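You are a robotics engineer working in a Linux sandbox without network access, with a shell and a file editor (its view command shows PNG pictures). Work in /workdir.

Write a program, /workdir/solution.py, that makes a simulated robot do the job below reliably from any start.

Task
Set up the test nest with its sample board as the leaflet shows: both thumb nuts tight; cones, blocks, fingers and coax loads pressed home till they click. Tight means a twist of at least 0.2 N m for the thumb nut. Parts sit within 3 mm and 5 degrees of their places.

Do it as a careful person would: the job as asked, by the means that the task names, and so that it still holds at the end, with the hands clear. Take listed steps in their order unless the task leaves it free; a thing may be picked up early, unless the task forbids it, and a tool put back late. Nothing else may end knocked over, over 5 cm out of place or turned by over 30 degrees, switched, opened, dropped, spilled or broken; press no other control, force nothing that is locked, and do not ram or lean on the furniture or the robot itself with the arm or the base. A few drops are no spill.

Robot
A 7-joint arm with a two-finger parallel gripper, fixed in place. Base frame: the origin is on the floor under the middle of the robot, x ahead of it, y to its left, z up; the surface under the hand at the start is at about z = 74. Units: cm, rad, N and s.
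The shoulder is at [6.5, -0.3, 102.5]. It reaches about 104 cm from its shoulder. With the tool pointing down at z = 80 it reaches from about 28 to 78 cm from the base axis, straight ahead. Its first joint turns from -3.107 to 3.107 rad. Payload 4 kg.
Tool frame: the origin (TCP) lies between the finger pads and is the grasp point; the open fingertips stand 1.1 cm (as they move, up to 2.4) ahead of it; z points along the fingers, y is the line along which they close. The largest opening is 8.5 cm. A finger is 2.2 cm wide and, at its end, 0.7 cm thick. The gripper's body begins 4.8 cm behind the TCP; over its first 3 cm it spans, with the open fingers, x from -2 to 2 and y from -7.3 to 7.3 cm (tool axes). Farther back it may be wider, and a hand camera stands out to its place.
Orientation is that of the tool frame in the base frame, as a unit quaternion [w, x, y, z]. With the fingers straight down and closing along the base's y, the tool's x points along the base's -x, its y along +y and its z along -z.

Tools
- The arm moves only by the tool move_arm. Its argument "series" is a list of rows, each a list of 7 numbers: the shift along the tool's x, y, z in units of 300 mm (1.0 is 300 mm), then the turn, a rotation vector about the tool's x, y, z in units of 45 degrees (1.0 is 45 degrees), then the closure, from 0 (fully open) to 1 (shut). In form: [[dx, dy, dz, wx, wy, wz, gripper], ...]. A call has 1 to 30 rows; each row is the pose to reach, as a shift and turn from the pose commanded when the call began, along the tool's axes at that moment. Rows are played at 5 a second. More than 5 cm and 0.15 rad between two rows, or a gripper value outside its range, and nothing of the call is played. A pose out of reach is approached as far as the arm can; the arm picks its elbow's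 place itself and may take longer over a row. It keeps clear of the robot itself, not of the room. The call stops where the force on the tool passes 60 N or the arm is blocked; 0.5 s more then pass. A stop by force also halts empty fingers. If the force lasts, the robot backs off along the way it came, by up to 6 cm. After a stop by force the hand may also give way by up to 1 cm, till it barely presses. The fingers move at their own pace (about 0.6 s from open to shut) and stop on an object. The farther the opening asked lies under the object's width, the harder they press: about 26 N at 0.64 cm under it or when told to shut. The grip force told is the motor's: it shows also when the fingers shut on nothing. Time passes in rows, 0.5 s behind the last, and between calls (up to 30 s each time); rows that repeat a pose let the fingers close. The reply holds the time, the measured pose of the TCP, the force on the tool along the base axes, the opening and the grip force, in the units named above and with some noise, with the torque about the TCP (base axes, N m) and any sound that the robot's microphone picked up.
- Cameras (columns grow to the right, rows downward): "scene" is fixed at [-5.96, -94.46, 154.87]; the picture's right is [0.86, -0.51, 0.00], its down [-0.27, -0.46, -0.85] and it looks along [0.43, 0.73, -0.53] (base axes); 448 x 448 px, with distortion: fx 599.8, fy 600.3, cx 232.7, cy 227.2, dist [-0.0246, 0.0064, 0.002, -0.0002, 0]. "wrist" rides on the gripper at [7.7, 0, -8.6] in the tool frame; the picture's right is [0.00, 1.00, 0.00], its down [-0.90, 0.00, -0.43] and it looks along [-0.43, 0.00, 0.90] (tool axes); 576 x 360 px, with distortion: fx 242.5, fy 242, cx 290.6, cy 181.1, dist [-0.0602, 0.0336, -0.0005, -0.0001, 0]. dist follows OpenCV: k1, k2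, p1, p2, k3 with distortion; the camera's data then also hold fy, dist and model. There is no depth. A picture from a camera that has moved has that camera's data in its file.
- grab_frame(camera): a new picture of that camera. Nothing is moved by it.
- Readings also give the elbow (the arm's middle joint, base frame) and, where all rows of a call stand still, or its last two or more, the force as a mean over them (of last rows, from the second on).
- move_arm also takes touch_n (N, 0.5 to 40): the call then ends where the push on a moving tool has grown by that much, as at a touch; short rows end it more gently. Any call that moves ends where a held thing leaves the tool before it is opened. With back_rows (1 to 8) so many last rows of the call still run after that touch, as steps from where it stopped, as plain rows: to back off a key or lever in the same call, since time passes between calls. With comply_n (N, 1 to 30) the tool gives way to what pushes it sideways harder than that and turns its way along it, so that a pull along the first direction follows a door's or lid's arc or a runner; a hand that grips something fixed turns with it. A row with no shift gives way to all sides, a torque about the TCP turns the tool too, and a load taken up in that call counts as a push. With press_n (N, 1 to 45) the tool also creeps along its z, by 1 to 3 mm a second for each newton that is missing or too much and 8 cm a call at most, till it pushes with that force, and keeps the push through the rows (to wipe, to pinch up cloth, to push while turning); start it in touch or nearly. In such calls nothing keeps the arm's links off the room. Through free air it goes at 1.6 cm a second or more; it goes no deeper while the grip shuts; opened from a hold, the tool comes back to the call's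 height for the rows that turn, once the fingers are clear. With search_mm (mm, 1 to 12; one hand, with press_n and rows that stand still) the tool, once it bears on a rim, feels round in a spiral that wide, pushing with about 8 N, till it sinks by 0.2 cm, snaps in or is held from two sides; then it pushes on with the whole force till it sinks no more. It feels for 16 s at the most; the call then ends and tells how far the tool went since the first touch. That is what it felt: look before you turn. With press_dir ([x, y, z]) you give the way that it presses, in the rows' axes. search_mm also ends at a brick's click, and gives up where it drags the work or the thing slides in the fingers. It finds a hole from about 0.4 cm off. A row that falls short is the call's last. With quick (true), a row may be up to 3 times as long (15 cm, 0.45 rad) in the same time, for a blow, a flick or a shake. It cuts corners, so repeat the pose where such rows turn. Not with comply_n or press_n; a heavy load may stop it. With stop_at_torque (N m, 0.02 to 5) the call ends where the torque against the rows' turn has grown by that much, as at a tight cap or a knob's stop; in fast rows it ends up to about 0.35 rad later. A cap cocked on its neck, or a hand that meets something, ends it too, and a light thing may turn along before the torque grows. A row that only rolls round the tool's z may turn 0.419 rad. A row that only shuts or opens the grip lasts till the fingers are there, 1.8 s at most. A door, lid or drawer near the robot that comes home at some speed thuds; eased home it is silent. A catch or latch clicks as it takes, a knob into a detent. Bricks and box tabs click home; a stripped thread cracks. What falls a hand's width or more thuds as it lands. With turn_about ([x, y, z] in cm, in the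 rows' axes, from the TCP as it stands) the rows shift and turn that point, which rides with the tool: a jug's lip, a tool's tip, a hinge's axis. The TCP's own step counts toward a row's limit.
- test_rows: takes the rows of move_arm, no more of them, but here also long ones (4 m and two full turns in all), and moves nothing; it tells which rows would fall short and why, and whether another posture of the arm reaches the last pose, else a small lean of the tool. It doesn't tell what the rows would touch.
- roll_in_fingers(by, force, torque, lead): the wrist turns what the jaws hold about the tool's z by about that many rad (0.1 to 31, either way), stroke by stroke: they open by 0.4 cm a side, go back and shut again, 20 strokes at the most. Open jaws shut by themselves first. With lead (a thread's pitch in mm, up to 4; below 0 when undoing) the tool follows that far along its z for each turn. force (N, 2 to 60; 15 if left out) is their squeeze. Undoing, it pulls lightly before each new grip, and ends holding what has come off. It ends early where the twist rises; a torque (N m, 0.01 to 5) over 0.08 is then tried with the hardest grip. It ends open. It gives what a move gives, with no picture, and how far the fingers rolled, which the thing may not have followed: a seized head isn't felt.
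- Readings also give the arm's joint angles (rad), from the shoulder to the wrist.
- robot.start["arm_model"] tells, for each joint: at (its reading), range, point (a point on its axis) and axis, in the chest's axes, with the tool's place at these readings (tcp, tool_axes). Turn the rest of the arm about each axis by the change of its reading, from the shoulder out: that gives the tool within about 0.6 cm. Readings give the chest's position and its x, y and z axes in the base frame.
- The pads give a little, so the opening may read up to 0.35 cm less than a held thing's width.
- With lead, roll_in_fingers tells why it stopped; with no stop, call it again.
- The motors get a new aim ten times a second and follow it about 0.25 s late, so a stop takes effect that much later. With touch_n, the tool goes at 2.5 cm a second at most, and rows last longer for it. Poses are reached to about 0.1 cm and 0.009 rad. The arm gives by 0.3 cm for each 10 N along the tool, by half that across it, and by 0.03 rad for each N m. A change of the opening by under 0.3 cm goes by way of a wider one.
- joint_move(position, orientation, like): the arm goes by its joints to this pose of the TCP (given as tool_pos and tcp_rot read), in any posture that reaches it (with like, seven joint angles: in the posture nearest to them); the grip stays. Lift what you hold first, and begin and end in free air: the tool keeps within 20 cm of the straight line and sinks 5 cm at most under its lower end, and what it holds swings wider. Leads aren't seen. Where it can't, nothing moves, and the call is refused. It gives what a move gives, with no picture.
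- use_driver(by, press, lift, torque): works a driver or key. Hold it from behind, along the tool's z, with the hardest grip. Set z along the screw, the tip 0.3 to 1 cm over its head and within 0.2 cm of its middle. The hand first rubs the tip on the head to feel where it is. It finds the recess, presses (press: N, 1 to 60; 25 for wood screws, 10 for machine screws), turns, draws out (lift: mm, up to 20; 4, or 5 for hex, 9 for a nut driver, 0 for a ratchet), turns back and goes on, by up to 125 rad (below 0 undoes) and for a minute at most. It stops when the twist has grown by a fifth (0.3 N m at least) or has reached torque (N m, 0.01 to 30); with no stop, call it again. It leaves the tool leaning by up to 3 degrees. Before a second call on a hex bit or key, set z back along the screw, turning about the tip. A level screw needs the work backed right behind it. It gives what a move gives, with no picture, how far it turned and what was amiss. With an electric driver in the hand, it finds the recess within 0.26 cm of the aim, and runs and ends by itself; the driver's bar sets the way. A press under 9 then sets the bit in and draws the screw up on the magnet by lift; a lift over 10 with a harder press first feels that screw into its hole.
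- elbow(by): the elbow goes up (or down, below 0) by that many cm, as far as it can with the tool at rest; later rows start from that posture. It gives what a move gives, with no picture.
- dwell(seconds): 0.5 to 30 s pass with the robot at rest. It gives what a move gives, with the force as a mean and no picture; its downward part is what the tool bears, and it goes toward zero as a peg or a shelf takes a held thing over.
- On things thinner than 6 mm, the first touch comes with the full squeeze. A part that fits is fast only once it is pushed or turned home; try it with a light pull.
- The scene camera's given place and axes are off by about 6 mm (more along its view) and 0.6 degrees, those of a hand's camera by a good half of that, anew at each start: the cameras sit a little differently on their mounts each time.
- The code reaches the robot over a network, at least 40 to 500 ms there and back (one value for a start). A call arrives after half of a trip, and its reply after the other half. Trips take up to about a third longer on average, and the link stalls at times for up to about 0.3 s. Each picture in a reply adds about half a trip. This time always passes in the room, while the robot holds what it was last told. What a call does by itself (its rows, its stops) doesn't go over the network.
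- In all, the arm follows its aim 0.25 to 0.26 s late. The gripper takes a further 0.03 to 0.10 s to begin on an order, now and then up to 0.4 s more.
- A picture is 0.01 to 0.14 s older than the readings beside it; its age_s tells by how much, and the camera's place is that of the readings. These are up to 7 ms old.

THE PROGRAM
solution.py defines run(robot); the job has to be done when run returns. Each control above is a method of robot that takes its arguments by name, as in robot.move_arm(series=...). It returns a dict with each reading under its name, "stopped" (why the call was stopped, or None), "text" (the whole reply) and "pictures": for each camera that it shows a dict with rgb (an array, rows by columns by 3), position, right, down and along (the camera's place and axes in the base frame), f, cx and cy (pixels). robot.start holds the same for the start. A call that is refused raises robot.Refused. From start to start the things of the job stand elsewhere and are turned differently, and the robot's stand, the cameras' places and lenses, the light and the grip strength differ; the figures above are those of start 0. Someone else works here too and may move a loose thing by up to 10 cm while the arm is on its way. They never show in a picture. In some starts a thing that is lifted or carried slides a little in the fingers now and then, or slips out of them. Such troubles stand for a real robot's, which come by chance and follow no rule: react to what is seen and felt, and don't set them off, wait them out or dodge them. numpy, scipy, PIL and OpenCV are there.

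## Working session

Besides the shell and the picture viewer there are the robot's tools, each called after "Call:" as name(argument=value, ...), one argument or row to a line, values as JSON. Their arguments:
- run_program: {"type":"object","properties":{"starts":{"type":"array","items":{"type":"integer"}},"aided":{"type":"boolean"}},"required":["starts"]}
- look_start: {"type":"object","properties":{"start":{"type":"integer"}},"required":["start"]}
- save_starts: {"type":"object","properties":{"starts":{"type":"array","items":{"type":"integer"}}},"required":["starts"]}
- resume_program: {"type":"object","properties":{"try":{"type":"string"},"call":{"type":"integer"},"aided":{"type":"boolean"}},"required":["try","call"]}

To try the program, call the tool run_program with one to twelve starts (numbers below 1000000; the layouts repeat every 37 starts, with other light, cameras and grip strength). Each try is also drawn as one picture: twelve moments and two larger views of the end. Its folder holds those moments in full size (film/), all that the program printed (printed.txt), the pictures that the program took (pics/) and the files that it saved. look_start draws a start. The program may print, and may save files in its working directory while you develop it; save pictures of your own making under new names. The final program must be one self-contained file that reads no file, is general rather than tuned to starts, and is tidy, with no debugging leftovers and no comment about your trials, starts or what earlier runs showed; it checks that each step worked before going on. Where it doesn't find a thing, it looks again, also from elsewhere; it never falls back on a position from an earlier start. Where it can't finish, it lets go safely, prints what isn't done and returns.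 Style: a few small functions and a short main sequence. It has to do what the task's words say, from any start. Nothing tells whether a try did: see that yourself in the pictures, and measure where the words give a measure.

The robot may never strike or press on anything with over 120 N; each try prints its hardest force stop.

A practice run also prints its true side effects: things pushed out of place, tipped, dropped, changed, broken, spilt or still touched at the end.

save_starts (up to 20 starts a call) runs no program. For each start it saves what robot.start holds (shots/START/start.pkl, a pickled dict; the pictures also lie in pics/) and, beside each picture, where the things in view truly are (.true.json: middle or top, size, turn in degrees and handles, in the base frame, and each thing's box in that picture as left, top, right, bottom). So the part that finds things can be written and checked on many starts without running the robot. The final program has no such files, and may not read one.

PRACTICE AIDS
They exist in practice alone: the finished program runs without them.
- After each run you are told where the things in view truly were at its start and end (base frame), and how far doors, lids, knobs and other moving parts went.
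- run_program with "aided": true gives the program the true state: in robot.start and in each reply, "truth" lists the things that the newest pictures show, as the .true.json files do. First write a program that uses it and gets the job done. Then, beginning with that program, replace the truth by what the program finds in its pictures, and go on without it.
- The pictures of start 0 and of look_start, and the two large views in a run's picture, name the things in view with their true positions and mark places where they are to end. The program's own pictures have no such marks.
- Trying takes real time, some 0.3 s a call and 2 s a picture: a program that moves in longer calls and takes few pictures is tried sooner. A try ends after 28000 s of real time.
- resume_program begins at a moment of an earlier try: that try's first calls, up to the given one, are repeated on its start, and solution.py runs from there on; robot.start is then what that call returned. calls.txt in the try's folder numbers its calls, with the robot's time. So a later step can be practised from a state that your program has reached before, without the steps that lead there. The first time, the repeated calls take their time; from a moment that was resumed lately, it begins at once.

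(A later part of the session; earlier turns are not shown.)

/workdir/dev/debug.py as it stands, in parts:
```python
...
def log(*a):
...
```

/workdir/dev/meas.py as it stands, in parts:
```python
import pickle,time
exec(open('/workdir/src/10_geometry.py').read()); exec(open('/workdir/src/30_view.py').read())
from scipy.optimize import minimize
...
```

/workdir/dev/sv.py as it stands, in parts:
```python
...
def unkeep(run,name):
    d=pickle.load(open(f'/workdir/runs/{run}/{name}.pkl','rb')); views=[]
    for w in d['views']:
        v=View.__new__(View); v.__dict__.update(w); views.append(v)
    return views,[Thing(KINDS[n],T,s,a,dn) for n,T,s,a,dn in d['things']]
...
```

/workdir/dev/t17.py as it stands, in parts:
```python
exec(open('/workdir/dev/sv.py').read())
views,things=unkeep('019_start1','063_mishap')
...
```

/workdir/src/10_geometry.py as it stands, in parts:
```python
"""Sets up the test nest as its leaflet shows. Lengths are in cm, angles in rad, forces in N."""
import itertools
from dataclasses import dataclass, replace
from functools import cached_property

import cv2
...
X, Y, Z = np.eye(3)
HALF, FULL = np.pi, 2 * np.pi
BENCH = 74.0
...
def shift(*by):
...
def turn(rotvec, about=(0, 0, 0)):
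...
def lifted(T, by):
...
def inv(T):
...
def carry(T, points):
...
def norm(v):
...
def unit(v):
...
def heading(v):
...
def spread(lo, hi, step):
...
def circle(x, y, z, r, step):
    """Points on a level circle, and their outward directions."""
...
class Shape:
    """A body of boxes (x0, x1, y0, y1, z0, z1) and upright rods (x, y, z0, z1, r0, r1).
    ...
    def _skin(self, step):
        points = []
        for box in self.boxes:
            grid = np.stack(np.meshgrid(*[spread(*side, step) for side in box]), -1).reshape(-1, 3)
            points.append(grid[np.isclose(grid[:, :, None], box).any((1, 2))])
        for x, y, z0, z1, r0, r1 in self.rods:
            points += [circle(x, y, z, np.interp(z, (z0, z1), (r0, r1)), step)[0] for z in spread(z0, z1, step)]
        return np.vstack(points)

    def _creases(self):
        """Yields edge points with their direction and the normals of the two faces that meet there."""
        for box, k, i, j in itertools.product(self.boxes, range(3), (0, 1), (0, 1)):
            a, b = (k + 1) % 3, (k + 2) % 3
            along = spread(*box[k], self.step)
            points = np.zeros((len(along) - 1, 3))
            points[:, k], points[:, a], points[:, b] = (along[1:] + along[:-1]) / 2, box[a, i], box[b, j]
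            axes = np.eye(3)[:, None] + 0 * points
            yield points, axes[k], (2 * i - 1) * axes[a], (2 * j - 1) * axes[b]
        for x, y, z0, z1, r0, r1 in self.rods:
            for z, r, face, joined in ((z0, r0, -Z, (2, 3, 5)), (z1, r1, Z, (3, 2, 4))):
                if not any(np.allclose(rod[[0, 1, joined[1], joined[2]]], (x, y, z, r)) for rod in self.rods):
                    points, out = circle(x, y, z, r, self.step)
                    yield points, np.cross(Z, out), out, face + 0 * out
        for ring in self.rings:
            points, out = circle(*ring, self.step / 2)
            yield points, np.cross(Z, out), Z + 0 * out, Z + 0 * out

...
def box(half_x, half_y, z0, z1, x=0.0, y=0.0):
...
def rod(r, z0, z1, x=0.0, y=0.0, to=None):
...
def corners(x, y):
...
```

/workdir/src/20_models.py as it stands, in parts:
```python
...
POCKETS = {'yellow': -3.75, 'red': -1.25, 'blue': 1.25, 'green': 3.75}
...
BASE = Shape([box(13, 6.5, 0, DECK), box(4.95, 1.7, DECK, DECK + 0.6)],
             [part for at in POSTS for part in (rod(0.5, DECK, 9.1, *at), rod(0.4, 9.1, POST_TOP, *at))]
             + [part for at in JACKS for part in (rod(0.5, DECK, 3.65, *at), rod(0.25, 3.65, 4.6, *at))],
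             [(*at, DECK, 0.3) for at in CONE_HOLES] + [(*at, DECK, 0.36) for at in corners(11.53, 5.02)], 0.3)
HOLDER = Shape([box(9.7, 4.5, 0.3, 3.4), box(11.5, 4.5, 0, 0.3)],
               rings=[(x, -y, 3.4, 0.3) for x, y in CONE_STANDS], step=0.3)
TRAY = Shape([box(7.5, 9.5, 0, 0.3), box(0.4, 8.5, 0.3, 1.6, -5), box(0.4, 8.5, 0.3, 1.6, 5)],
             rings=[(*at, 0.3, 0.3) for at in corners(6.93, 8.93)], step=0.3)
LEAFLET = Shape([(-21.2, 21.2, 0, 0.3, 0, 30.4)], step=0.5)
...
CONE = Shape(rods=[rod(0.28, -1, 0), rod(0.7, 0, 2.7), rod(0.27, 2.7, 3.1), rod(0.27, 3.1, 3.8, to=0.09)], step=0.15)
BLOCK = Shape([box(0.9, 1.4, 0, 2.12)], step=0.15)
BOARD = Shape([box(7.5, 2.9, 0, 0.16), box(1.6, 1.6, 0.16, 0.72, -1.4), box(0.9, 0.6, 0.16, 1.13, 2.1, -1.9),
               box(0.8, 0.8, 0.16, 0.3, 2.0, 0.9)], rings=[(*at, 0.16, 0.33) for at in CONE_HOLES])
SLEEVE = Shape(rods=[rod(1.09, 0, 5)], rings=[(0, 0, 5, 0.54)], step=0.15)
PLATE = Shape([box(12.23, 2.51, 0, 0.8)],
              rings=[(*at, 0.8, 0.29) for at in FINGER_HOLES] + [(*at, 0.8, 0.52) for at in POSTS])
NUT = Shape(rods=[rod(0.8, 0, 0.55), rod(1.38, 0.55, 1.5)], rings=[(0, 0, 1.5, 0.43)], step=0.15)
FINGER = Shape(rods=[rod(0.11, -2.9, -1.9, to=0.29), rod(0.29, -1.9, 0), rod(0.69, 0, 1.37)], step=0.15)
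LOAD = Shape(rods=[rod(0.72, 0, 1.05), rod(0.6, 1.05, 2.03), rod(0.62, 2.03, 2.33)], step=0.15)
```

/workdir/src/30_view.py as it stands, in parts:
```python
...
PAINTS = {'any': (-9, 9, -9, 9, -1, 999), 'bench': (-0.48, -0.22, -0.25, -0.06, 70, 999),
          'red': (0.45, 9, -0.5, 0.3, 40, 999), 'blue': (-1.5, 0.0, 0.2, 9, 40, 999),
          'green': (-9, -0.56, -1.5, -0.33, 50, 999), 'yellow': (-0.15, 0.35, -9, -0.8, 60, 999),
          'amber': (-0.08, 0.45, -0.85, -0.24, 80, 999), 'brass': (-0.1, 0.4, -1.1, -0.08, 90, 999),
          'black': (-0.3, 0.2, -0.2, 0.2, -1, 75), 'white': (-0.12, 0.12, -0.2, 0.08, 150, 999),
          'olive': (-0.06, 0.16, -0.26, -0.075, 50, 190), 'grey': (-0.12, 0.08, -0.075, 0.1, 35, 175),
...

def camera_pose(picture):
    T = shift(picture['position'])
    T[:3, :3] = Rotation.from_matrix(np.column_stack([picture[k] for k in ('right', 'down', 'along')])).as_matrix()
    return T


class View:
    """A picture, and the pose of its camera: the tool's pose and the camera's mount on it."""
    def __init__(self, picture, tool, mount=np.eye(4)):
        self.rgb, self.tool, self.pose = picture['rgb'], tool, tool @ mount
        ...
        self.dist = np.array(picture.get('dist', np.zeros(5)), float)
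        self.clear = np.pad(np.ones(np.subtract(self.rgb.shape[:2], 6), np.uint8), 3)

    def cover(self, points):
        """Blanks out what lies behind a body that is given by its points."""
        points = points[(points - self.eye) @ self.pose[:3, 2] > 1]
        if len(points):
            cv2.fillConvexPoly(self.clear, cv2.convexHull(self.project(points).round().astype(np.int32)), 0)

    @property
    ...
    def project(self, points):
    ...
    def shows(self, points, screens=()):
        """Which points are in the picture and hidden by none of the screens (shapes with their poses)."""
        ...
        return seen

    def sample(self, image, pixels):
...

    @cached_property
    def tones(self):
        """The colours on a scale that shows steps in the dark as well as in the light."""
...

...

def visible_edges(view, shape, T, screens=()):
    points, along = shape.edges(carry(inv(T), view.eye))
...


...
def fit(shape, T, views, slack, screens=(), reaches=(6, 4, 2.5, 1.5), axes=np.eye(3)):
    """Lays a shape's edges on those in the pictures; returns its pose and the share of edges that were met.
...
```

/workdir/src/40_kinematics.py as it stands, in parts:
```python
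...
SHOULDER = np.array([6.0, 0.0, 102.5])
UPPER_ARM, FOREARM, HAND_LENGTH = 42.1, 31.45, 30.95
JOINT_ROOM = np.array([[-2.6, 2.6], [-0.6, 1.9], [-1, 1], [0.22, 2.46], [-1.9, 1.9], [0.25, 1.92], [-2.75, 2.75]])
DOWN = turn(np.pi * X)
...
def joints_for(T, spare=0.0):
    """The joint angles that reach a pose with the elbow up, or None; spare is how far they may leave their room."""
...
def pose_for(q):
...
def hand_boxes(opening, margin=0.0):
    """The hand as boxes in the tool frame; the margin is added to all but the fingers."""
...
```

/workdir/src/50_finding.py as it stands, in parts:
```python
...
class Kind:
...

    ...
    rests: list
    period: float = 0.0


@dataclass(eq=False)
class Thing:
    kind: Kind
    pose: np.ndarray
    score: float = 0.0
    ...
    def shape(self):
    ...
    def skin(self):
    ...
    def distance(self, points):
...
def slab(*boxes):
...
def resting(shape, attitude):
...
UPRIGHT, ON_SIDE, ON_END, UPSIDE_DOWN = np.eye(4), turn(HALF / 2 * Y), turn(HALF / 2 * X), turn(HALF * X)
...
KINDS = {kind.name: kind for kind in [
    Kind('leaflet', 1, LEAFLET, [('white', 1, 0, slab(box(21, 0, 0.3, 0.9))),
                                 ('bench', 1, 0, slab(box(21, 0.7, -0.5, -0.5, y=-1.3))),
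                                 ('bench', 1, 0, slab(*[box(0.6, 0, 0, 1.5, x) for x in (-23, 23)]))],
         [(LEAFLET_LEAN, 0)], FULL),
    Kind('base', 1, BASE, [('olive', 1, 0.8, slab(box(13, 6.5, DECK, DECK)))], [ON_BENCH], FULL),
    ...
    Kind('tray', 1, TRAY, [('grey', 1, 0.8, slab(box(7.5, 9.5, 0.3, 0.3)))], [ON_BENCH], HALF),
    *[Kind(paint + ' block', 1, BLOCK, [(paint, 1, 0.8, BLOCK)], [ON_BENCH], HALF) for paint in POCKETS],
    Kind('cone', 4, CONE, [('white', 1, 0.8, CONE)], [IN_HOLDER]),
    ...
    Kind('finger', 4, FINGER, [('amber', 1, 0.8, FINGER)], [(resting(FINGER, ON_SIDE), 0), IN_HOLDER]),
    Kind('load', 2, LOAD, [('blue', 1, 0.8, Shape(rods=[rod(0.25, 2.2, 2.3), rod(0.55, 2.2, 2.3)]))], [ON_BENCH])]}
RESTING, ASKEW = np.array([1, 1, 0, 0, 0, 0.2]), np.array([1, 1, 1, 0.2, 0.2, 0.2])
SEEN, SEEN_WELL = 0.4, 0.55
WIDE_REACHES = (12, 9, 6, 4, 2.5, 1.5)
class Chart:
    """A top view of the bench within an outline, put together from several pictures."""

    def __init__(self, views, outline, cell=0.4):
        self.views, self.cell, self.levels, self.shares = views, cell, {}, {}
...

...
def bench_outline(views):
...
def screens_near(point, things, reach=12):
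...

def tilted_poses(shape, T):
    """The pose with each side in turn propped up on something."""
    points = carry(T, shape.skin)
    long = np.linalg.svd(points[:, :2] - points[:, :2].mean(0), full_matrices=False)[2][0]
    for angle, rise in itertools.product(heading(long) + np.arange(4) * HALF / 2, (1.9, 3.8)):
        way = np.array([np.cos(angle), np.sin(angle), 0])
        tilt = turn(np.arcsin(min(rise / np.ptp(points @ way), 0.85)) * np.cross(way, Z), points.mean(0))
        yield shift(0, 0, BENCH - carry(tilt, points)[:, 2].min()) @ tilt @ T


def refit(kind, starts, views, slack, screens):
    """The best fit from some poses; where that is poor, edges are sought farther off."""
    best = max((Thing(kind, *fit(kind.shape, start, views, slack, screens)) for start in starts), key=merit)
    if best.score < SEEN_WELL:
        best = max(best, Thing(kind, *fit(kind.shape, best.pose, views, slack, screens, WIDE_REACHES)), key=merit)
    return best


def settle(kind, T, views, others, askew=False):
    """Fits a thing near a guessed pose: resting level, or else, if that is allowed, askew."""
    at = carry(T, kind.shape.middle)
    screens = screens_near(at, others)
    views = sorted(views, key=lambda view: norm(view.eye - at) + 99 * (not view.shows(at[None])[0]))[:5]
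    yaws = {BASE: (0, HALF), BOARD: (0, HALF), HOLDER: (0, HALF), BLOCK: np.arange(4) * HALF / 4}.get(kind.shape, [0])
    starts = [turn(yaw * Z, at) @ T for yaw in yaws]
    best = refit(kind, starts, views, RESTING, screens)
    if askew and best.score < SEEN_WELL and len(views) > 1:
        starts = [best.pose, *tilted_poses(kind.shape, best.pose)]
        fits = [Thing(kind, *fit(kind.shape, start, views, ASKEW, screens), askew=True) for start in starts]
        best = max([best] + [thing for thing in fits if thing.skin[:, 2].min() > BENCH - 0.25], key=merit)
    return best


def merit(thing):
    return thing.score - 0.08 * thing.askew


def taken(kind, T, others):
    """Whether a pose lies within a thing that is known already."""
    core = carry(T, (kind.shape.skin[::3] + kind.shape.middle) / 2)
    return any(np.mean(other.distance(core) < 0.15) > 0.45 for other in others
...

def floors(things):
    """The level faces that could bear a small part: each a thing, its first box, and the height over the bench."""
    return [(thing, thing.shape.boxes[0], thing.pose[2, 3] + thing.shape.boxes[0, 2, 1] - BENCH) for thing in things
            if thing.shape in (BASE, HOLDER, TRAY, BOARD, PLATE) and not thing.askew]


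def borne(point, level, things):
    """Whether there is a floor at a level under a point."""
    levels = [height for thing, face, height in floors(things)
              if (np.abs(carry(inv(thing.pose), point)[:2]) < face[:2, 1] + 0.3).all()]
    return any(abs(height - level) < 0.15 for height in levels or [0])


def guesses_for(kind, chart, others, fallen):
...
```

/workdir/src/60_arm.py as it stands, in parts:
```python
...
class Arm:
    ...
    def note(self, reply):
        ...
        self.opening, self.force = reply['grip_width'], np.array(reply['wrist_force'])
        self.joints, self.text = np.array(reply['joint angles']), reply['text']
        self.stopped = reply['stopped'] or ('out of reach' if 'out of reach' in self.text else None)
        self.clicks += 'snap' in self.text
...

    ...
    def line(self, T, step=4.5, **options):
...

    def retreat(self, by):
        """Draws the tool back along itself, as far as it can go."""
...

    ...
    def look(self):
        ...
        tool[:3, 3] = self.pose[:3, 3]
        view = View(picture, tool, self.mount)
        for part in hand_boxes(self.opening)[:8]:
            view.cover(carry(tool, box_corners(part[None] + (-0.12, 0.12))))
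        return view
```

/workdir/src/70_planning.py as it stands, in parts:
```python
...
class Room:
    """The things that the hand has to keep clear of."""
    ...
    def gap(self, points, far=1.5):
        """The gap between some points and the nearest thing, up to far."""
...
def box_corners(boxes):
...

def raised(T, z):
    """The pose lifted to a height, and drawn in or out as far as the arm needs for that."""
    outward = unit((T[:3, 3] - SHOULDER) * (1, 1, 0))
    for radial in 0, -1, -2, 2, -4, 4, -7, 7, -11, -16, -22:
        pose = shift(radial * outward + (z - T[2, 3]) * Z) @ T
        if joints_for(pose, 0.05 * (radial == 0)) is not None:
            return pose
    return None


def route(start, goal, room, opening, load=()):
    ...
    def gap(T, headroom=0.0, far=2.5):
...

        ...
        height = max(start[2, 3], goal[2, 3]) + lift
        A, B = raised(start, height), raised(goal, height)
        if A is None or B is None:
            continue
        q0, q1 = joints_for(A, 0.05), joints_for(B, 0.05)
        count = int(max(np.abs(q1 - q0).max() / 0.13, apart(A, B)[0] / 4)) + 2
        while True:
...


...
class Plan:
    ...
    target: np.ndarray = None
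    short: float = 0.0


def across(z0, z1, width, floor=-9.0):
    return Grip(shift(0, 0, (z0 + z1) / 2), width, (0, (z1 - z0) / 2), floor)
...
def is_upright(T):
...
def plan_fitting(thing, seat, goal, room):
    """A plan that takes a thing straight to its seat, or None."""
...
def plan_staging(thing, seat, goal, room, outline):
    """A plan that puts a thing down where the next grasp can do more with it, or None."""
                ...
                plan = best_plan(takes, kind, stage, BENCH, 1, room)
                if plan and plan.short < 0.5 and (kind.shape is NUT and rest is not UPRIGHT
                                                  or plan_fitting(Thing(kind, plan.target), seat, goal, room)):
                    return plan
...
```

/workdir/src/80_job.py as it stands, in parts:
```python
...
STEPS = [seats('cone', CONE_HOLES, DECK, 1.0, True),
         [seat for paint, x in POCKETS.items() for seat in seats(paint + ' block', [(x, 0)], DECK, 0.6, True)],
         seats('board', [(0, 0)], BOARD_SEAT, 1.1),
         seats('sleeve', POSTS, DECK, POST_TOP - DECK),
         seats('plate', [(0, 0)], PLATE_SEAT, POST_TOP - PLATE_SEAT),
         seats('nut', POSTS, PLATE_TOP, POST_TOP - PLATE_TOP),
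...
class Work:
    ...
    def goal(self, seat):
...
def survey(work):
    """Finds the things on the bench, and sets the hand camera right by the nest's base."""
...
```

```bash
cd /workdir; cp -r src dev/src_019; python3 - <<'E'
import re
def sub(f,a,b,n=1):
    s=open(f).read(); assert s.count(a)>=1,(f,a); open(f,'w').write(s.replace(a,b) if n==0 else s.replace(a,b,n))
f='src/10_geometry.py'
sub(f,'import itertools\n','import copy\nimport itertools\n')
sub(f,"""                if not any(np.allclose(rod[[0, 1, joined[1], joined[2]]], (x, y, z, r)) for rod in self.rods):
""","""                if r > 0.1 and not any(np.allclose(rod[[0, 1, *joined]], (x, y, z, r)) for rod in self.rods):
""")
sub(f,"((z0, r0, -Z, (2, 3, 5)), (z1, r1, Z, (3, 2, 4)))","((z0, r0, -Z, (3, 5)), (z1, r1, Z, (2, 4)))")
sub(f,"""            points += [circle(x, y, z, np.interp(z, (z0, z1), (r0, r1)), step)[0] for z in spread(z0, z1, step)]
""","""            rings = [circle(x, y, z, np.interp(z, (z0, z1), (r0, r1)), step)[0] for z in spread(z0, z1, step)]
            points += rings if r0 > 0.1 else [(x, y, z1)]
""")
f='src/20_models.py'
sub(f,"BLOCK = Shape([box(0.9, 1.4, 0, 2.12)], step=0.15)","""BLOCK = Shape([box(0.9, 1.4, 0, 2.12)],
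              [rod(0.09, 2.12, 2.6, *at, to=0.06) for at in corners(0.4, 0.3) + corners(0.4, 0.9)], step=0.15)""")
f='src/30_view.py'
sub(f,'''    def cover(self, points):
        """Blanks out what lies behind a body that is given by its points."""
        points = points[(points - self.eye) @ self.pose[:3, 2] > 1]
        if len(points):
            cv2.fillConvexPoly(self.clear, cv2.convexHull(self.project(points).round().astype(np.int32)), 0)
''','''    def without(self, bodies, margin=1):
        """The same view with some bodies, each given by its points, blanked out."""
        view = copy.copy(self)
        view.clear = self.clear.copy()
        for points in bodies:
            points = points[(points - self.eye) @ self.pose[:3, 2] > 1]
            if len(points):
                hull = cv2.convexHull(self.project(points).round().astype(np.int32))
                cv2.polylines(cv2.fillConvexPoly(view.clear, hull, 0), [hull], True, 0, margin)
        return view
''')
sub(f,'''        self.clear = np.pad(np.ones(np.subtract(self.rgb.shape[:2], 6), np.uint8), 3)
''','''        self.clear = np.pad(np.ones(np.subtract(self.rgb.shape[:2], 6), np.uint8), 3)
        self.tones = np.sqrt(self.rgb.astype(np.float32) + 10) * 24  # shows steps in the dark as well as in the light
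        self.paints = paint_bits(self.rgb)
''')
s=open(f).read()
a=s.index('    @cached_property\n    def tones'); b=s.index('def visible_edges')
s=s[:a].rstrip()+'\n\n\n'+s[b:]
s=s.replace('def camera_pose(picture):','''def paint_bits(rgb):
    """One bit for each paint that a pixel may have."""
    rgb = cv2.GaussianBlur(rgb.astype(np.float32), (3, 3), 0.6)
    r, g, b = np.moveaxis(rgb, 2, 0)
    bench = rgb[(r > 0.58 * g) & (r < 0.85 * g) & (b > 0.74 * g) & (b < 0.98 * g) & (g > 60)][::7]
    rgb *= (126, 180, 153) / np.median(bench, 0) if len(bench) > 300 else 1
    logs = np.log(rgb + 10)
    traits = np.dstack([logs[..., 0] - logs[..., 1], logs[..., 2] - logs[..., 1], rgb.max(2)])
    return sum((cv2.inRange(traits, bounds[::2], bounds[1::2]) > 0).astype(np.uint16) << k
               for k, bounds in enumerate(PAINTS.values()))


def has_paint(bits, paint):
    return bits >> list(PAINTS).index(paint) & 1


def camera_pose(picture):''')
open(f,'w').write(s)
sub('src/10_geometry.py','from functools import cached_property\n','')
f='src/40_kinematics.py'
sub(f,"[0.22, 2.46], [-1.9, 1.9], [0.25, 1.92]","[0.22, 2.47], [-1.9, 1.9], [0.13, 1.92]")
f='src/60_arm.py'
sub(f,'''        view = View(picture, tool, self.mount)
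        for part in hand_boxes(self.opening)[:8]:
            view.cover(carry(tool, box_corners(part[None] + (-0.12, 0.12))))
        return view
''','''        fingers = [carry(tool, box_corners(part[None] + (-0.12, 0.12))) for part in hand_boxes(self.opening)[:8]]
        return View(picture, tool, self.mount).without(fingers)
''')
sub(f,'''    def retreat(self, by):''','''    def lift(self, by):
        """Raises the tool unless something holds it down; tells whether it rose."""
        return self.line(lifted(self.aim, by), 0.5, touch_n=12)

    def retreat(self, by):''')
sub(f,"        self.joints, self.text = np.array(reply['joint angles']), reply['text']\n","        self.joints, self.text = np.array(reply['joint angles']), reply['text']\n")

f='src/50_finding.py'
s=open(f).read()
a=s.index('def tilted_poses')
s=s[:a]+'''def tilted_poses(shape, T):
    """The pose, and the pose with each side in turn propped up."""
    points = carry(T, shape.skin)
    long = np.linalg.svd(points[:, :2] - points[:, :2].mean(0), full_matrices=False)[2][0]
    yield T
    for angle, rise in itertools.product(heading(long) + np.arange(4) * HALF / 2, (1.9, 3.8)):
        way = np.array([np.cos(angle), np.sin(angle), 0])
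        tilt = turn(np.arcsin(min(rise / max(np.ptp(points @ way), 4), 0.85)) * np.cross(way, Z), points.mean(0))
        yield lifted(tilt @ T, max(0, BENCH - carry(tilt, points)[:, 2].min()))


def refit(kind, starts, views, slack, screens):
    """The best fit from some poses; where that is poor, edges are sought farther off."""
    best = max((Thing(kind, *fit(kind.shape, start, views, slack, screens)) for start in starts), key=merit)
    if best.score < SEEN_WELL:
        best = max(best, Thing(kind, *fit(kind.shape, best.pose, views, slack, screens, WIDE_REACHES)), key=merit)
    return best


def painted(thing, views, screens):
    """The share of a thing that shows with its paint, in the two pictures that show most of that."""
    paint, _, _, patch = thing.kind.patches[0]
    points = carry(thing.pose, core(patch))
    shares = [np.mean(has_paint(view.at(view.paints, points), paint) & view.shows(points, screens)) for view in views]
    return np.mean(sorted(shares)[-2:])


def settle(kind, T, views, others, askew):
    """Fits a thing near a guessed pose, level or askew; its score counts its edges and its paint."""
    at = carry(T, kind.patches[0][3].middle)
    screens = screens_near(at, others)
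    views = sorted(views, key=lambda view: norm(view.eye - at) + 99 * (not view.shows(at[None])[0]))[:5]
    turns = 1 if not kind.period and abs(T[2, 2]) > 0.5 else 8 if kind.shape.radius < 2.2 else 2
    thing = refit(kind, [turn(FULL * k / turns * Z, at) @ T for k in range(turns)], views, RESTING, screens)
    if askew:
        thing = replace(refit(kind, tilted_poses(kind.shape, thing.pose), views, ASKEW, screens), askew=True)
        height = thing.skin[:, 2].min() - BENCH
        thing.score *= height > -0.3 and min([height] + [other.distance(thing.skin).min() for other in others]) < 0.35
    thing.score *= min(1, painted(thing, views, screens) / 0.5)
    return thing


def merit(thing):
    return thing.score - 0.06 * thing.askew + 0.015 * thing.pose[2, 2]


def core(shape):
    return 0.75 * shape.skin[::2] + 0.25 * shape.middle


def taken(kind, T, others):
    """Whether a pose lies within a thing that is known already."""
    points = carry(T, core(kind.shape))
    return any(np.mean(other.distance(points) < 0.1) > 0.45 for other in others
               if norm(other.at - points[0]) < other.shape.radius + 2 * kind.shape.radius)


def floors(things, point=None):
    """The heights of the level faces that could bear a part, or of those among them that lie under a point."""
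    return {round(thing.pose[2, 3] + thing.shape.boxes[0, 2, 1] - BENCH, 1) for thing in things
            if thing.shape in (BASE, HOLDER, TRAY, BOARD, PLATE) and not thing.askew
            and (point is None or (np.abs(carry(inv(thing.pose), point)[:2]) < thing.shape.boxes[0, :2, 1] + 0.3).all())}


def attitudes(kind):
    """The ways in which a thing that has fallen may lie."""
    ways = {BLOCK: [UPRIGHT, ON_SIDE, ON_END, UPSIDE_DOWN], SLEEVE: [UPRIGHT, ON_SIDE]}
    small = kind.shape.radius < 3
    return [resting(kind.shape, way) for way in ways.get(kind.shape, [UPRIGHT] + [ON_SIDE, UPSIDE_DOWN] * small)]


def guesses_for(kind, chart, others, fallen, askew):
    """Poses that a thing may have, the likeliest first: as laid out, fallen on a floor, or askew at any height."""
    guesses = [guess for rest, level in kind.rests for guess in chart.guesses(kind, lifted(rest, level))]
    levels = np.arange(0.3, 11, 4 / 3) if askew else {0, *floors(others)}
    for rest, level in itertools.product(attitudes(kind) if fallen else (), levels):
        guesses += [(worth, T) for worth, T in chart.guesses(kind, lifted(rest, level))
                    if askew or level in (floors(others, carry(T, kind.shape.middle)) or {0})]
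    return [T for _, T in sorted(guesses, key=lambda guess: -guess[0])[:200] if not taken(kind, T, others)]


def fits_for(kind, count, guesses, views, others, askew):
    """Fits a thing at the likeliest places among some guesses, till so many are plain to see."""
    fits = []
    for _ in range(count + (2 if askew else 6)):
        sure = [thing for thing in fits if thing.score > SEEN_CLEARLY]
        guesses = [T for T in guesses if not taken(kind, T, sure)]
        if len(sure) == count or not guesses:
            break
        places = np.array([carry(T, kind.shape.middle)[:2] for T in guesses])
        near = norm(places - places[0]) < 1.5
        rivals, guesses = (list(itertools.compress(guesses, which)) for which in (near, ~near))
        fits.append(max((settle(kind, T, views, others + sure, askew) for T in rivals[:6]), key=merit))
    return fits


def search(kind, count, views, outline, others, fallen=False):
    """Looks within an outline for so many more things of a kind; things that could be taken for it are blanked."""
    alike = (LEAFLET, PLATE) if kind.patches[0][0] in ('yellow', 'amber', 'brass') else (LEAFLET,)
    blanks = [other.skin for other in others if other.shape.radius < 3 or other.shape in alike]
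    views = [view.without(blanks, 3) for view in views]
    chart = Chart(views, outline, 0.4 if kind.shape.radius < 9 else 0.6)
    fits, found = [], []
    for askew in (False, True)[:1 + fallen]:
        if sum(thing.score > SEEN_CLEARLY for thing in fits) < count:
            fits += fits_for(kind, count, guesses_for(kind, chart, others, fallen, askew), views, others, askew)
    for thing in sorted(fits, key=merit, reverse=True):
        if len(found) < count and thing.score > SEEN and not taken(kind, thing.pose, others + found):
            found.append(thing)
    return found
'''
s=s.replace("SEEN, SEEN_WELL = 0.4, 0.55","SEEN, SEEN_WELL, SEEN_CLEARLY = 0.4, 0.55, 0.65")
s=s.replace("[(paint, 1, 0.8, BLOCK)]","[(paint, 1, 0.8, slab(BLOCK.boxes[0]))]")
s=s.replace("Shape(rods=[rod(0.25, 2.2, 2.3), rod(0.55, 2.2, 2.3)])","Shape(rods=[rod(0.25, 2.05, 2.33), rod(0.55, 2.05, 2.33)])")
s=s.replace("    def __init__(self, views, outline, cell=0.4):","    def __init__(self, views, outline, cell):")
open(f,'w').write(s)
f='dev/sv.py'
sub(f,"v=View.__new__(View); v.__dict__.update(w); views.append(v)","v=View.__new__(View); v.__dict__.update(w); v.tones=np.sqrt(v.rgb.astype(np.float32)+10)*24; v.paints=paint_bits(v.rgb); views.append(v)")
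E
cat > dev/t14.py <<'E'
exec(open('/workdir/dev/sv.py').read())
for run in sys.argv[1:]:
    views,things=unkeep(run,os.path.basename(sorted(glob.glob(f'runs/{run}/*survey.pkl'))[0])[:-4])
    outline=bench_outline(views); T=things[:1]; t0=time.time(); lack=lambda k:k.count-sum(t.kind is k for t in T); late=[]
    T+=[t for t in things if t.shape is LEAFLET]
    for fallen in False,True:
        for k in KINDS.values():
            if lack(k):
                new=search(k,lack(k),views,outline,T,fallen); T+=new
                if fallen: late+=[(t.kind.name,round(t.score,2),t.at,t.pose[2,2].round(2),t.askew) for t in new]
    odd=[(t.kind.name,t.at,round(t.score,2)) for t in T if not any(o.kind is t.kind and norm(o.at-t.at)<.4 for o in things)]
    print(run,round(time.time()-t0),[k.name for k in KINDS.values() if lack(k)],sorted((round(float(t.score),2),t.kind.name) for t in T)[:3],'late',late,'odd',odd)
E
(python3 dev/t14.py 019_start{1,2,3,4,5,6} > v/o1 2>&1 & python3 dev/t14.py 019_start{7,8,9,10,11,12} > v/o2 2>&1; wait); cat v/o1 v/o2
```

```text
019_start1 32 [] [(0.41, 'board'), (0.46, 'red block'), (0.46, 'yellow block')] late [] odd [('board', array([ 47.27, -39.86,  76.16]), 0.41)]
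019_start2 27 [] [(0.48, 'leaflet'), (0.53, 'holder'), (0.53, 'red block')] late [] odd [('finger', array([45.09, 25.  , 76.63]), 0.57)]
019_start3 38 [] [(0.5, 'board'), (0.54, 'holder'), (0.56, 'leaflet')] late [] odd [('board', array([ 40.09, -35.93,  76.16]), 0.5)]
Traceback (most recent call last):
  File "/workdir/dev/t14.py", line 9, in <module>
    new=search(k,lack(k),views,outline,T,fallen); T+=new
  File "/workdir/src/50_finding.py", line 249, in search
    fits += fits_for(kind, count, guesses_for(kind, chart, others, fallen, askew), views, others, askew)
                                  ~~~~~~~~~~~^^^^^^^^^^^^^^^^^^^^^^^^^^^^^^^^^^^^
  File "/workdir/src/50_finding.py", line 219, in guesses_for
    for rest, level in itertools.product(attitudes(kind) if fallen else (), levels):
                                         ~~~~~~~~~^^^^^^
  File "/workdir/src/50_finding.py", line 212, in attitudes
    return [resting(kind.shape, way) for way in ways.get(kind.shape, [UPRIGHT] + [ON_SIDE, UPSIDE_DOWN] * small)]
                                                                                 ~~~~~~~~~~~~~~~~~~~~~~~^~~~~~~
TypeError: can't multiply sequence by non-int of type 'numpy.bool'
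Traceback (most recent call last):
  File "/workdir/dev/t14.py", line 9, in <module>
    new=search(k,lack(k),views,outline,T,fallen); T+=new
  File "/workdir/src/50_finding.py", line 249, in search
    fits += fits_for(kind, count, guesses_for(kind, chart, others, fallen, askew), views, others, askew)
                                  ~~~~~~~~~~~^^^^^^^^^^^^^^^^^^^^^^^^^^^^^^^^^^^^
  File "/workdir/src/50_finding.py", line 219, in guesses_for
    for rest, level in itertools.product(attitudes(kind) if fallen else (), levels):
                                         ~~~~~~~~~^^^^^^
  File "/workdir/src/50_finding.py", line 212, in attitudes
    return [resting(kind.shape, way) for way in ways.get(kind.shape, [UPRIGHT] + [ON_SIDE, UPSIDE_DOWN] * small)]
                                                                                 ~~~~~~~~~~~~~~~~~~~~~~~^~~~~~~
TypeError: can't multiply sequence by non-int of type 'numpy.bool'
```

```bash
cd /workdir; cat > dev/t18.py <<'E'
exec(open('/workdir/dev/sv.py').read())
body=[box(0.9,1.4,0,2.12)]
def pins(pl,r,z1,to,z0=2.12): return Shape(body,[rod(r,z0,z1,*at,to=to) for at in pl],step=.15)
C4=corners(.4,.9); C8=C4+corners(.4,.3)
M={'none':Shape(body,step=.15),'8':pins(C8,.09,2.6,.06),'4':pins(C4,.09,2.6,.06),'4b':pins(C4,.1,2.42,.1),'4c':pins(C4,.1,2.6,.1)}
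for label,pick in (('survey',0),('close',1)):
  R={m:[] for m in M}
  for k in range(1,13):
    run=f'019_start{k}'
    views,things=unkeep(run,'001_survey')
    if pick:
        L=open(f'runs/{run}/log.txt').read().split('\n'); sets=[]
        for i,l in enumerate(L):
            if l.startswith('  see ') and 'block' in l and float(l.split()[4])>.6 and 'block' not in L[i-2]:
                vs,th=unkeep(run,L[i+1].strip()[1:-1]); sets.append((vs,[t for t in th if t.kind.name==' '.join(l.split()[1:3])][0]))
    else: sets=[(sorted(views,key=lambda v:norm(v.eye-t.at)+99*(not v.shows(t.at[None])[0]))[:5],t) for t in things if t.shape is BLOCK]
    for vs,t in sets:
        for m,sh in M.items():
            T,s=fit(sh,t.pose,vs,RESTING); flip=t.pose@turn(HALF*X,np.array([0,0,1.06]))
            R[m].append((s,s-fit(sh,flip,vs,RESTING)[1]))
  for m in M: print(label,m,np.percentile(R[m],[0,10,50,100],axis=0).T.ravel())
E
python3 dev/t18.py
```

```text
survey none [ 0.59  0.63  0.72  0.8  -0.   -0.    0.    0.  ]
survey 8 [ 0.45  0.51  0.61  0.78 -0.17 -0.15 -0.12 -0.02]
survey 4 [ 0.5   0.56  0.65  0.79 -0.11 -0.1  -0.07 -0.01]
survey 4b [ 0.55  0.6   0.69  0.8  -0.06 -0.05 -0.03  0.01]
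survey 4c [ 0.5   0.56  0.66  0.8  -0.1  -0.09 -0.06  0.01]
close none [ 0.63  0.71  0.81  0.91 -0.   -0.   -0.    0.  ]
close 8 [ 0.61  0.7   0.79  0.92 -0.12 -0.08 -0.02  0.14]
close 4 [ 0.64  0.71  0.79  0.91 -0.08 -0.06 -0.01  0.08]
close 4b [ 0.65  0.74  0.81  0.91 -0.03 -0.01  0.    0.03]
close 4c [ 0.64  0.72  0.8   0.91 -0.06 -0.03  0.    0.06]
```

```bash
cd /workdir; python3 - <<'E'
def sub(f,a,b,n=1):
    s=open(f).read(); assert s.count(a)>=1,(f,a); open(f,'w').write(s.replace(a,b) if n==0 else s.replace(a,b,n))
f='src/10_geometry.py'
sub(f,"""            rings = [circle(x, y, z, np.interp(z, (z0, z1), (r0, r1)), step)[0] for z in spread(z0, z1, step)]
            points += rings if r0 > 0.1 else [(x, y, z1)]
""","""            points += [circle(x, y, z, np.interp(z, (z0, z1), (r0, r1)), step)[0] for z in spread(z0, z1, step)]
""")
sub(f,"if r > 0.1 and not any(","if not any(")
sub('src/20_models.py',"""BLOCK = Shape([box(0.9, 1.4, 0, 2.12)],
              [rod(0.09, 2.12, 2.6, *at, to=0.06) for at in corners(0.4, 0.3) + corners(0.4, 0.9)], step=0.15)""",
"""BLOCK = Shape([box(0.9, 1.4, 0, 2.12)], step=0.15)
BLOCK_PINS = np.array([(*at, 2.25) for at in corners(0.4, 0.3) + corners(0.4, 0.9)])""")
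sub('src/50_finding.py',"[(paint, 1, 0.8, slab(BLOCK.boxes[0]))]","[(paint, 1, 0.8, BLOCK)]")
E
cat > dev/t18.py <<'E'
exec(open('/workdir/dev/sv.py').read())
def con(T,v,pins):
    p=carry(T,pins); s=lambda d:v.sample(v.tones,v.project(carry(T,pins+d))[None])[0]
    c=norm(s(0)-(s(.3*Y)+s(-.3*Y))/2); ok=v.shows(p,[(BLOCK,T)])
    return np.median(c[ok]) if ok.sum()>3 else np.nan
R=[]
for k in range(1,13):
    run=f'019_start{k}'; sets=[]
    views,things=unkeep(run,'001_survey')
    sets=[(sorted(views,key=lambda v:norm(v.eye-t.at)+99*(not v.shows(t.at[None])[0]))[:4],t) for t in things if t.shape is BLOCK]
    for f in glob.glob(f'runs/{run}/*_seek.pkl'):
        vs,th=unkeep(run,os.path.basename(f)[:-4])
        if len(vs)==3: sets+=[(vs,t) for t in th if t.shape is BLOCK and not t.done and all(v.shows(t.at[None])[0] for v in vs)]
    for vs,t in sets:
        T=t.pose if t.pose[2,2]>0 else t.pose@turn(HALF*Y,BLOCK.middle)
        for v in vs:
            Tv=fit(BLOCK,T,[v],RESTING*.2)[0]
            side=Tv@shift(0,0,1.06)@turn(HALF/2*Y)@shift(0,0,-1.06-.16); side2=Tv@shift(0,0,1.06)@turn(-HALF/2*Y)@shift(0,0,-1.06-.16)
            R.append((norm(v.eye-t.at),list(POCKETS).index(t.kind.name[:-6]),con(T,v,BLOCK_PINS),con(Tv,v,BLOCK_PINS),np.nanmax([con(side,v,BLOCK_PINS*(1,1,0)+2.15*Z),con(side2,v,BLOCK_PINS*(1,1,0)+2.15*Z),0]),k))
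R=np.array(R)
for lo,hi in (0,31),(31,40),(40,46),(46,70):
    for c in range(4):
        S=R[(R[:,0]>lo)&(R[:,0]<=hi)&(R[:,1]==c)]
        if len(S): print(lo,hi,c,len(S),*[np.nanpercentile(S[:,j],[0,20,50,100]) for j in (2,3,4)])
E
python3 dev/t18.py 2>&1 | grep -v Warn
```

```text
0 31 0 9 [ 0.84  1.18 36.83 89.68] [  0.84   1.18  37.11 112.51] [0.95 1.19 3.48 6.75]
0 31 1 2 [23.23 24.03 25.23 27.22] [28.32 28.44 28.61 28.9 ] [4.51 4.66 4.87 5.23]
0 31 2 2 [49.32 50.22 51.57 53.83] [49.27 51.38 54.53 59.78] [2.35 2.55 2.86 3.38]
0 31 3 5 [25.72 29.95 32.59 48.95] [25.12 29.42 31.74 49.14] [1.62 2.26 3.32 6.25]
31 40 0 19 [ 29.31  40.01  50.92 116.7 ] [ 25.57  36.91  47.46 115.78] [ 2.31  3.69  4.76 10.78]
31 40 1 15 [ 7.17 15.33 24.02 67.31] [10.68 16.87 24.9  60.93] [ 2.39  2.95  3.63 20.15]
31 40 2 17 [16.12 22.94 29.46 44.91] [16.63 22.53 29.31 48.33] [1.66 2.25 3.05 8.36]
31 40 3 17 [ 8.03 20.1  27.03 48.88] [ 8.34 22.55 29.42 49.75] [ 0.    1.96  3.07 10.18]
40 46 0 15 [ 9.06 10.44 13.96 48.94] [ 7.99 10.72 14.6  44.66] [ 1.91  3.61  4.66 11.99]
40 46 1 19 [ 7.69  8.7  13.17 31.66] [ 8.36 10.08 14.39 30.05] [2.35 3.11 4.31 8.49]
40 46 2 19 [ 6.91 12.   18.04 35.19] [ 9.29 13.88 20.53 33.55] [ 1.71  2.59  3.49 11.96]
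40 46 3 17 [ 5.16  8.91 10.31 42.84] [ 4.53  8.28  9.41 37.7 ] [1.31 2.64 3.3  9.19]
46 70 0 11 [ 7.1  20.98 32.68 73.53] [ 6.7  18.97 35.62 72.67] [1.96 3.47 4.52 7.7 ]
46 70 1 12 [ 7.76 11.81 14.44 26.84] [ 4.73 11.97 17.28 27.95] [1.71 2.39 2.87 5.61]
46 70 2 10 [10.18 14.08 16.45 24.74] [12.61 14.11 16.41 25.09] [2.08 2.57 3.03 7.03]
46 70 3 9 [ 8.64 11.27 15.36 26.99] [ 8.55 11.6  16.32 28.19] [1.86 2.49 3.46 4.37]
```

```bash
cd /workdir; python3 - <<'E'
def sub(f,a,b,n=1):
    s=open(f).read(); assert s.count(a)>=1,(f,a); open(f,'w').write(s.replace(a,b) if n==0 else s.replace(a,b,n))
f='src/50_finding.py'
sub(f,'''def settle(kind, T, views, others, askew):''','''def pins_showing(T, views):
    """Above 0 where the pictures show a block's pins as its pose has them, below 0 where they show a bare face."""
    total = 0
    for view in views:
        pins = BLOCK_PINS[view.shows(carry(T, BLOCK_PINS), [(BLOCK, T)])]
        if len(pins) > 3:
            left, pin, right = view.sample(view.tones, np.array([view.project(carry(T, pins + y * Y)) for y in (-0.3, 0, 0.3)]))
            total += min(np.median(norm(pin - (left + right) / 2)) - 7.5, 20)
    return total


def settle(kind, T, views, others, askew):''')
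sub(f,'''        height = thing.skin[:, 2].min() - BENCH
        thing.score *= height > -0.3 and min([height] + [other.distance(thing.skin).min() for other in others]) < 0.35
''','''        height = thing.skin[:, 2].min() - BENCH
        thing.score *= height > -0.3 and min([height] + [other.distance(thing.skin).min() for other in others]) < 0.6
    if kind.shape is BLOCK:
        thing.pose = max(thing.pose, thing.pose @ turn(HALF * Y, BLOCK.middle), key=lambda T: pins_showing(T, views))
''')
sub(f,"8 if kind.shape.radius < 2.2 else 2","8 if kind.shape.radius < 2.1 else 2")
sub(f,'''    ways = {BLOCK: [UPRIGHT, ON_SIDE, ON_END, UPSIDE_DOWN], SLEEVE: [UPRIGHT, ON_SIDE]}
    small = kind.shape.radius < 3
    return [resting(kind.shape, way) for way in ways.get(kind.shape, [UPRIGHT] + [ON_SIDE, UPSIDE_DOWN] * small)]
''','''    ways = {BLOCK: [ON_SIDE, ON_END], SLEEVE: [ON_SIDE]}.get(kind.shape, [ON_SIDE, UPSIDE_DOWN] if kind.small else [])
    return [resting(kind.shape, way) for way in (UPRIGHT, *ways)]
''')
sub(f,'''    period: float = 0.0

''','''    period: float = 0.0

    @property
    def small(self):
        return self.shape.radius < 3

''')
sub(f,"if other.shape.radius < 3 or other.shape in alike]","if other.kind.small or other.shape in alike]")
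sub(f,"    for askew in (False, True)[:1 + fallen]:","    for askew in (False, True) if fallen or kind.shape in (BOARD, FINGER) else (False,):")
E
sed -i 's/for fallen in False,True:/for fallen in False,True:/' dev/t14.py
(python3 dev/t14.py 019_start{1,2,3,4,5,6} > v/o1 2>&1 & python3 dev/t14.py 019_start{7,8,9,10,11,12} > v/o2 2>&1; wait); cat v/o1 v/o2
```

```text
019_start1 32 [] [(0.5, 'holder'), (0.54, 'leaflet'), (0.56, 'load')] late [] odd []
019_start2 32 [] [(0.48, 'leaflet'), (0.53, 'holder'), (0.61, 'tray')] late [] odd [('finger', array([45.02, 25.3 , 76.55]), np.float64(0.78))]
019_start3 42 [] [(0.54, 'holder'), (0.56, 'leaflet'), (0.58, 'tray')] late [] odd []
019_start4 31 [] [(0.41, 'tray'), (0.52, 'leaflet'), (0.53, 'holder')] late [('cone', 0.68, array([31.95, 28.04, 78.8 ]), np.float64(1.0), False), ('cone', 0.67, array([31.95, 33.04, 78.8 ]), np.float64(1.0), False)] odd []
019_start5 24 [] [(0.54, 'tray'), (0.56, 'leaflet'), (0.57, 'nut')] late [] odd []
019_start6 31 [] [(0.56, 'holder'), (0.58, 'tray'), (0.61, 'leaflet')] late [] odd []
019_start7 73 [] [(0.52, 'holder'), (0.56, 'load'), (0.56, 'tray')] late [('cone', 0.67, array([31.98, 32.99, 78.8 ]), np.float64(1.0), False), ('cone', 0.62, array([32.  , 37.99, 78.8 ]), np.float64(1.0), False)] odd []
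019_start8 36 [] [(0.48, 'tray'), (0.5, 'leaflet'), (0.61, 'holder')] late [] odd []
019_start9 35 [] [(0.53, 'leaflet'), (0.54, 'holder'), (0.55, 'tray')] late [('cone', 0.68, array([49.5 , -2.79, 78.8 ]), np.float64(1.0), False)] odd []
019_start10 41 [] [(0.5, 'holder'), (0.52, 'leaflet'), (0.52, 'tray')] late [('cone', 0.67, array([37.  , 43.01, 78.8 ]), np.float64(1.0), False)] odd []
019_start11 22 [] [(0.5, 'leaflet'), (0.55, 'holder'), (0.56, 'tray')] late [] odd []
019_start12 28 [] [(0.49, 'leaflet'), (0.57, 'tray'), (0.65, 'load')] late [('cone', 0.77, array([32.04, 38.01, 78.8 ]), np.float64(1.0), False)] odd []
```

```bash
cd /workdir; cat > dev/t19.py <<'E'
exec(open('/workdir/dev/sv.py').read())
run,name=sys.argv[1:3]
views,things=unkeep(run,'001_survey'); outline=bench_outline(views); kind=KINDS[name]
others=[t for t in things if list(KINDS).index(t.kind.name)<list(KINDS).index(name)]
_s=settle
def settle(*a):
    t=_s(*a); print(carry(a[1],kind.shape.middle),'->',t.at,round(t.score,2),round(painted(t,sorted(a[2],key=lambda v:norm(v.eye-t.at))[:5],screens_near(t.at,a[3])),2)); return t
print([t.at for t in search(kind,kind.count,views,outline,others)],[t.at for t in things if t.kind is kind])
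E
python3 dev/t19.py 019_start7 cone;  python3 dev/t19.py 019_start4 tray
```

```text
[87.8 -5.  78.8] -> [88.3  -4.78 78.8 ] 0.07 0.27
[ 79.8 -10.2  78.8] -> [81.06 -9.94 78.8 ] 0.09 0.5
[32.2 47.8 78.8] -> [32.   48.01 78.8 ] 0.63 0.91
[62.2 74.2 78.8] -> [62.89 74.28 78.8 ] 0.12 0.45
[32.2 43.  78.8] -> [32.  43.  78.8] 0.61 0.91
[88.6 -8.6 78.8] -> [89.51 -8.09 78.8 ] 0.12 0.22
[ 92.6 -21.8  78.8] -> [ 93.23 -21.88  78.8 ] 0.1 0.45
[ 79.  -52.2  78.8] -> [ 80.24 -53.12  78.8 ] 0.03 0.07
[ 93.  -27.4  78.8] -> [ 93.21 -27.41  78.8 ] 0.1 0.38
[ 92.2 -36.6  78.8] -> [ 92.54 -36.69  78.8 ] 0.12 0.26
[array([32.  , 48.01, 78.8 ]), array([32. , 43. , 78.8])] [array([32.  , 48.01, 78.8 ]), array([32.  , 42.98, 78.8 ]), array([31.99, 38.  , 78.8 ]), array([31.99, 32.99, 78.8 ])]
[ 39.6 -35.4  74.8] -> [ 39.51 -35.49  74.8 ] 0.41 0.41
[94.2 17.4 74.8] -> [93.59 16.95 74.8 ] 0.01 0.2
[ 94.8 -11.4  74.8] -> [ 94.85 -11.37  74.8 ] 0.0 0.26
[array([ 39.51, -35.49,  74.8 ])] [array([ 39.51, -35.49,  74.8 ])]
```

```bash
cd /workdir; python3 - <<'E'
def sub(f,a,b,n=1):
    s=open(f).read(); assert s.count(a)>=1,(f,a); open(f,'w').write(s.replace(a,b) if n==0 else s.replace(a,b,n))
f='src/50_finding.py'
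sub(f,"painted(thing, views, screens) / 0.5)","painted(thing, views, screens) / (0.5 if kind.small else 0.3))")
s=open(f).read(); a=s.index('def floors('); b=s.index('def attitudes')
s=s[:a]+'''def floors(things):
    """The things whose level top could bear a part, each with the height of that top over the bench."""
    return [(thing, round(thing.pose[2, 3] + thing.shape.boxes[0, 2, 1] - BENCH, 1)) for thing in things
            if thing.shape in (BASE, HOLDER, TRAY, BOARD, PLATE) and not thing.askew]


def borne(point, level, things):
    """Whether there is a floor at a level under a point, or close beside it."""
    return level == 0 or any((np.abs(carry(inv(thing.pose), point)[:2]) < thing.shape.boxes[0, :2, 1] + 1).all()
                             for thing, height in floors(things) if height == level)


'''+s[b:]
a=s.index('def guesses_for'); b=s.index('def fits_for')
s=s[:a]+'''def guesses_for(kind, chart, others, fallen=False, askew=False):
    """Poses that a thing may have, the likeliest first: as laid out, fallen on a floor, or askew at any height."""
    levels = np.arange(0.3, 11, 4 / 3) if askew else {0, *(height for _, height in floors(others))}
    rests = [(rest, level, level < 2) for rest, level in kind.rests]
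    rests += [(rest, level, askew) for rest in attitudes(kind) for level in levels if fallen]
    guesses = [(worth, T) for rest, level, anywhere in rests for worth, T in chart.guesses(kind, lifted(rest, level))
               if anywhere or borne(carry(T, kind.shape.middle), level, others)]
    return [T for _, T in sorted(guesses, key=lambda guess: -guess[0])[:300] if not taken(kind, T, others)]


'''+s[b:]
open(f,'w').write(s)

f='src/70_planning.py'
sub(f,'''def raised(T, z):
    """The pose lifted to a height, and drawn in or out as far as the arm needs for that."""
    outward = unit((T[:3, 3] - SHOULDER) * (1, 1, 0))
    for radial in 0, -1, -2, 2, -4, 4, -7, 7, -11, -16, -22:
        pose = shift(radial * outward + (z - T[2, 3]) * Z) @ T
        if joints_for(pose, 0.05 * (radial == 0)) is not None:
            return pose
    return None
''','''def raised(T, z):
    """The joint angles for a pose lifted to a height, and drawn in or out as far as the arm needs; or None."""
    outward = unit((T[:3, 3] - SHOULDER) * (1, 1, 0))
    for radial in 0, -1, -2, 2, -4, 4, -7, 7, -11, -16, -22:
        q = joints_for(shift(radial * outward + (z - T[2, 3]) * Z) @ T, [0.05 * (radial == 0)] * 6 + [1])
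        if q is not None:
            return q
    return None
''')
sub(f,'''        A, B = raised(start, height), raised(goal, height)
        if A is None or B is None:
            continue
        q0, q1 = joints_for(A, 0.05), joints_for(B, 0.05)
''','''        q0, q1 = raised(start, height), raised(goal, height)
        if q0 is None or q1 is None:
            continue
        A, B = pose_for(q0), pose_for(q1)
''')
sub(f,'''    short: float = 0.0

''','''    short: float = 0.0
    failures: int = 0

''')
sub(f,'''                if plan and plan.short < 0.5 and (kind.shape is NUT and rest is not UPRIGHT
                                                  or plan_fitting(Thing(kind, plan.target), seat, goal, room)):''',
'''                if plan and plan.short < 0.5 and (stands and rest is not UPRIGHT
                                                  or plan_fitting(Thing(kind, plan.target), seat, goal, room)):''')
E
cat > dev/t20.py <<'E'
# offline planner test: a part of each kind in each attitude at random free places
exec(open('/workdir/dev/sv.py').read())
import random
rng=np.random.default_rng(int(sys.argv[1])); N=int(sys.argv[2]); names=sys.argv[3:] or ['cone','red block','sleeve','nut','finger','load']
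ALL=list(itertools.chain(*STEPS))
for name in names:
  kind=KINDS[name]
  ways={'side':ON_SIDE}
  if kind.shape in (BLOCK,NUT,LOAD,FINGER): ways['down']=UPSIDE_DOWN
  if kind.shape is BLOCK: ways['end']=ON_END
  for w,A in ways.items():
    res=[]
    for n in range(N):
        k=rng.integers(1,13); views,things=unkeep(f'019_start{k}','001_survey'); outline=bench_outline(views[:6:2]+views[6:13:2])
        idx=rng.choice([i for i,s in enumerate(ALL) if s.kind is kind]); host=lambda s:[t for t in things if t.kind.name==s.host][0]
        for s in ALL[:idx]:
            t=[t for t in things if t.kind is s.kind and not t.done][0]; t.pose=host(s).pose@s.pose; t.done=True
        seat=ALL[idx]; goal=host(seat).pose@seat.pose; t=[t for t in things if t.kind is kind and not t.done][0]
        room=Room([o for o in things if o is not t])
        while True:
            a=rng.uniform(); p=a*t.at+(1-a)*goal[:3,3]+rng.normal(0,5,3); p[2]=BENCH
            T=shift(p)@turn(rng.uniform(0,FULL)*Z)@resting(kind.shape,A)
            if room.gap(carry(T,kind.shape.skin))>0.05 and room.gap(carry(lifted(T,1),kind.shape.skin))>0.05: break
        t.pose=T; t.askew=False; t0=time.time(); out=''; g=room.gap(t.skin,9); r=norm((p-SHOULDER)[:2])
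        for step in range(5):
            if plan_fitting(t,seat,goal,room): out+='F'; break
            pl=plan_staging(t,seat,goal,room,outline)
            if not pl: out+=f'X(gap {g:.1f} r {r:.0f} k{k})'; break
            t.pose=pl.target; out+='U' if is_upright(t.pose) else 'L'
        res.append(out+(f'[{time.time()-t0:.0f}s]' if time.time()-t0>15 else ''))
    print(name,w,*res,flush=True)
E
(timeout 550 python3 dev/t20.py 1 8 cone "red block" sleeve > v/o1 2>&1 & timeout 550 python3 dev/t20.py 2 8 nut finger load > v/o2 2>&1; wait); cat v/o1 v/o2
```

```text
nut side UF LLLLL LLLLL LLLLL LLLLL LLLLL LLLLL UF
nut down X(gap 6.3 r 69 k1)[40s] X(gap 6.3 r 56 k12)[35s] X(gap 6.8 r 26 k12)[26s] X(gap 9.0 r 70 k5)[31s] X(gap 0.6 r 34 k8)[50s] X(gap 6.6 r 73 k5) X(gap 5.4 r 53 k7)[27s] X(gap 4.3 r 34 k11)[21s]
finger side LF LF LF LF[28s] LF LF LF LF
```

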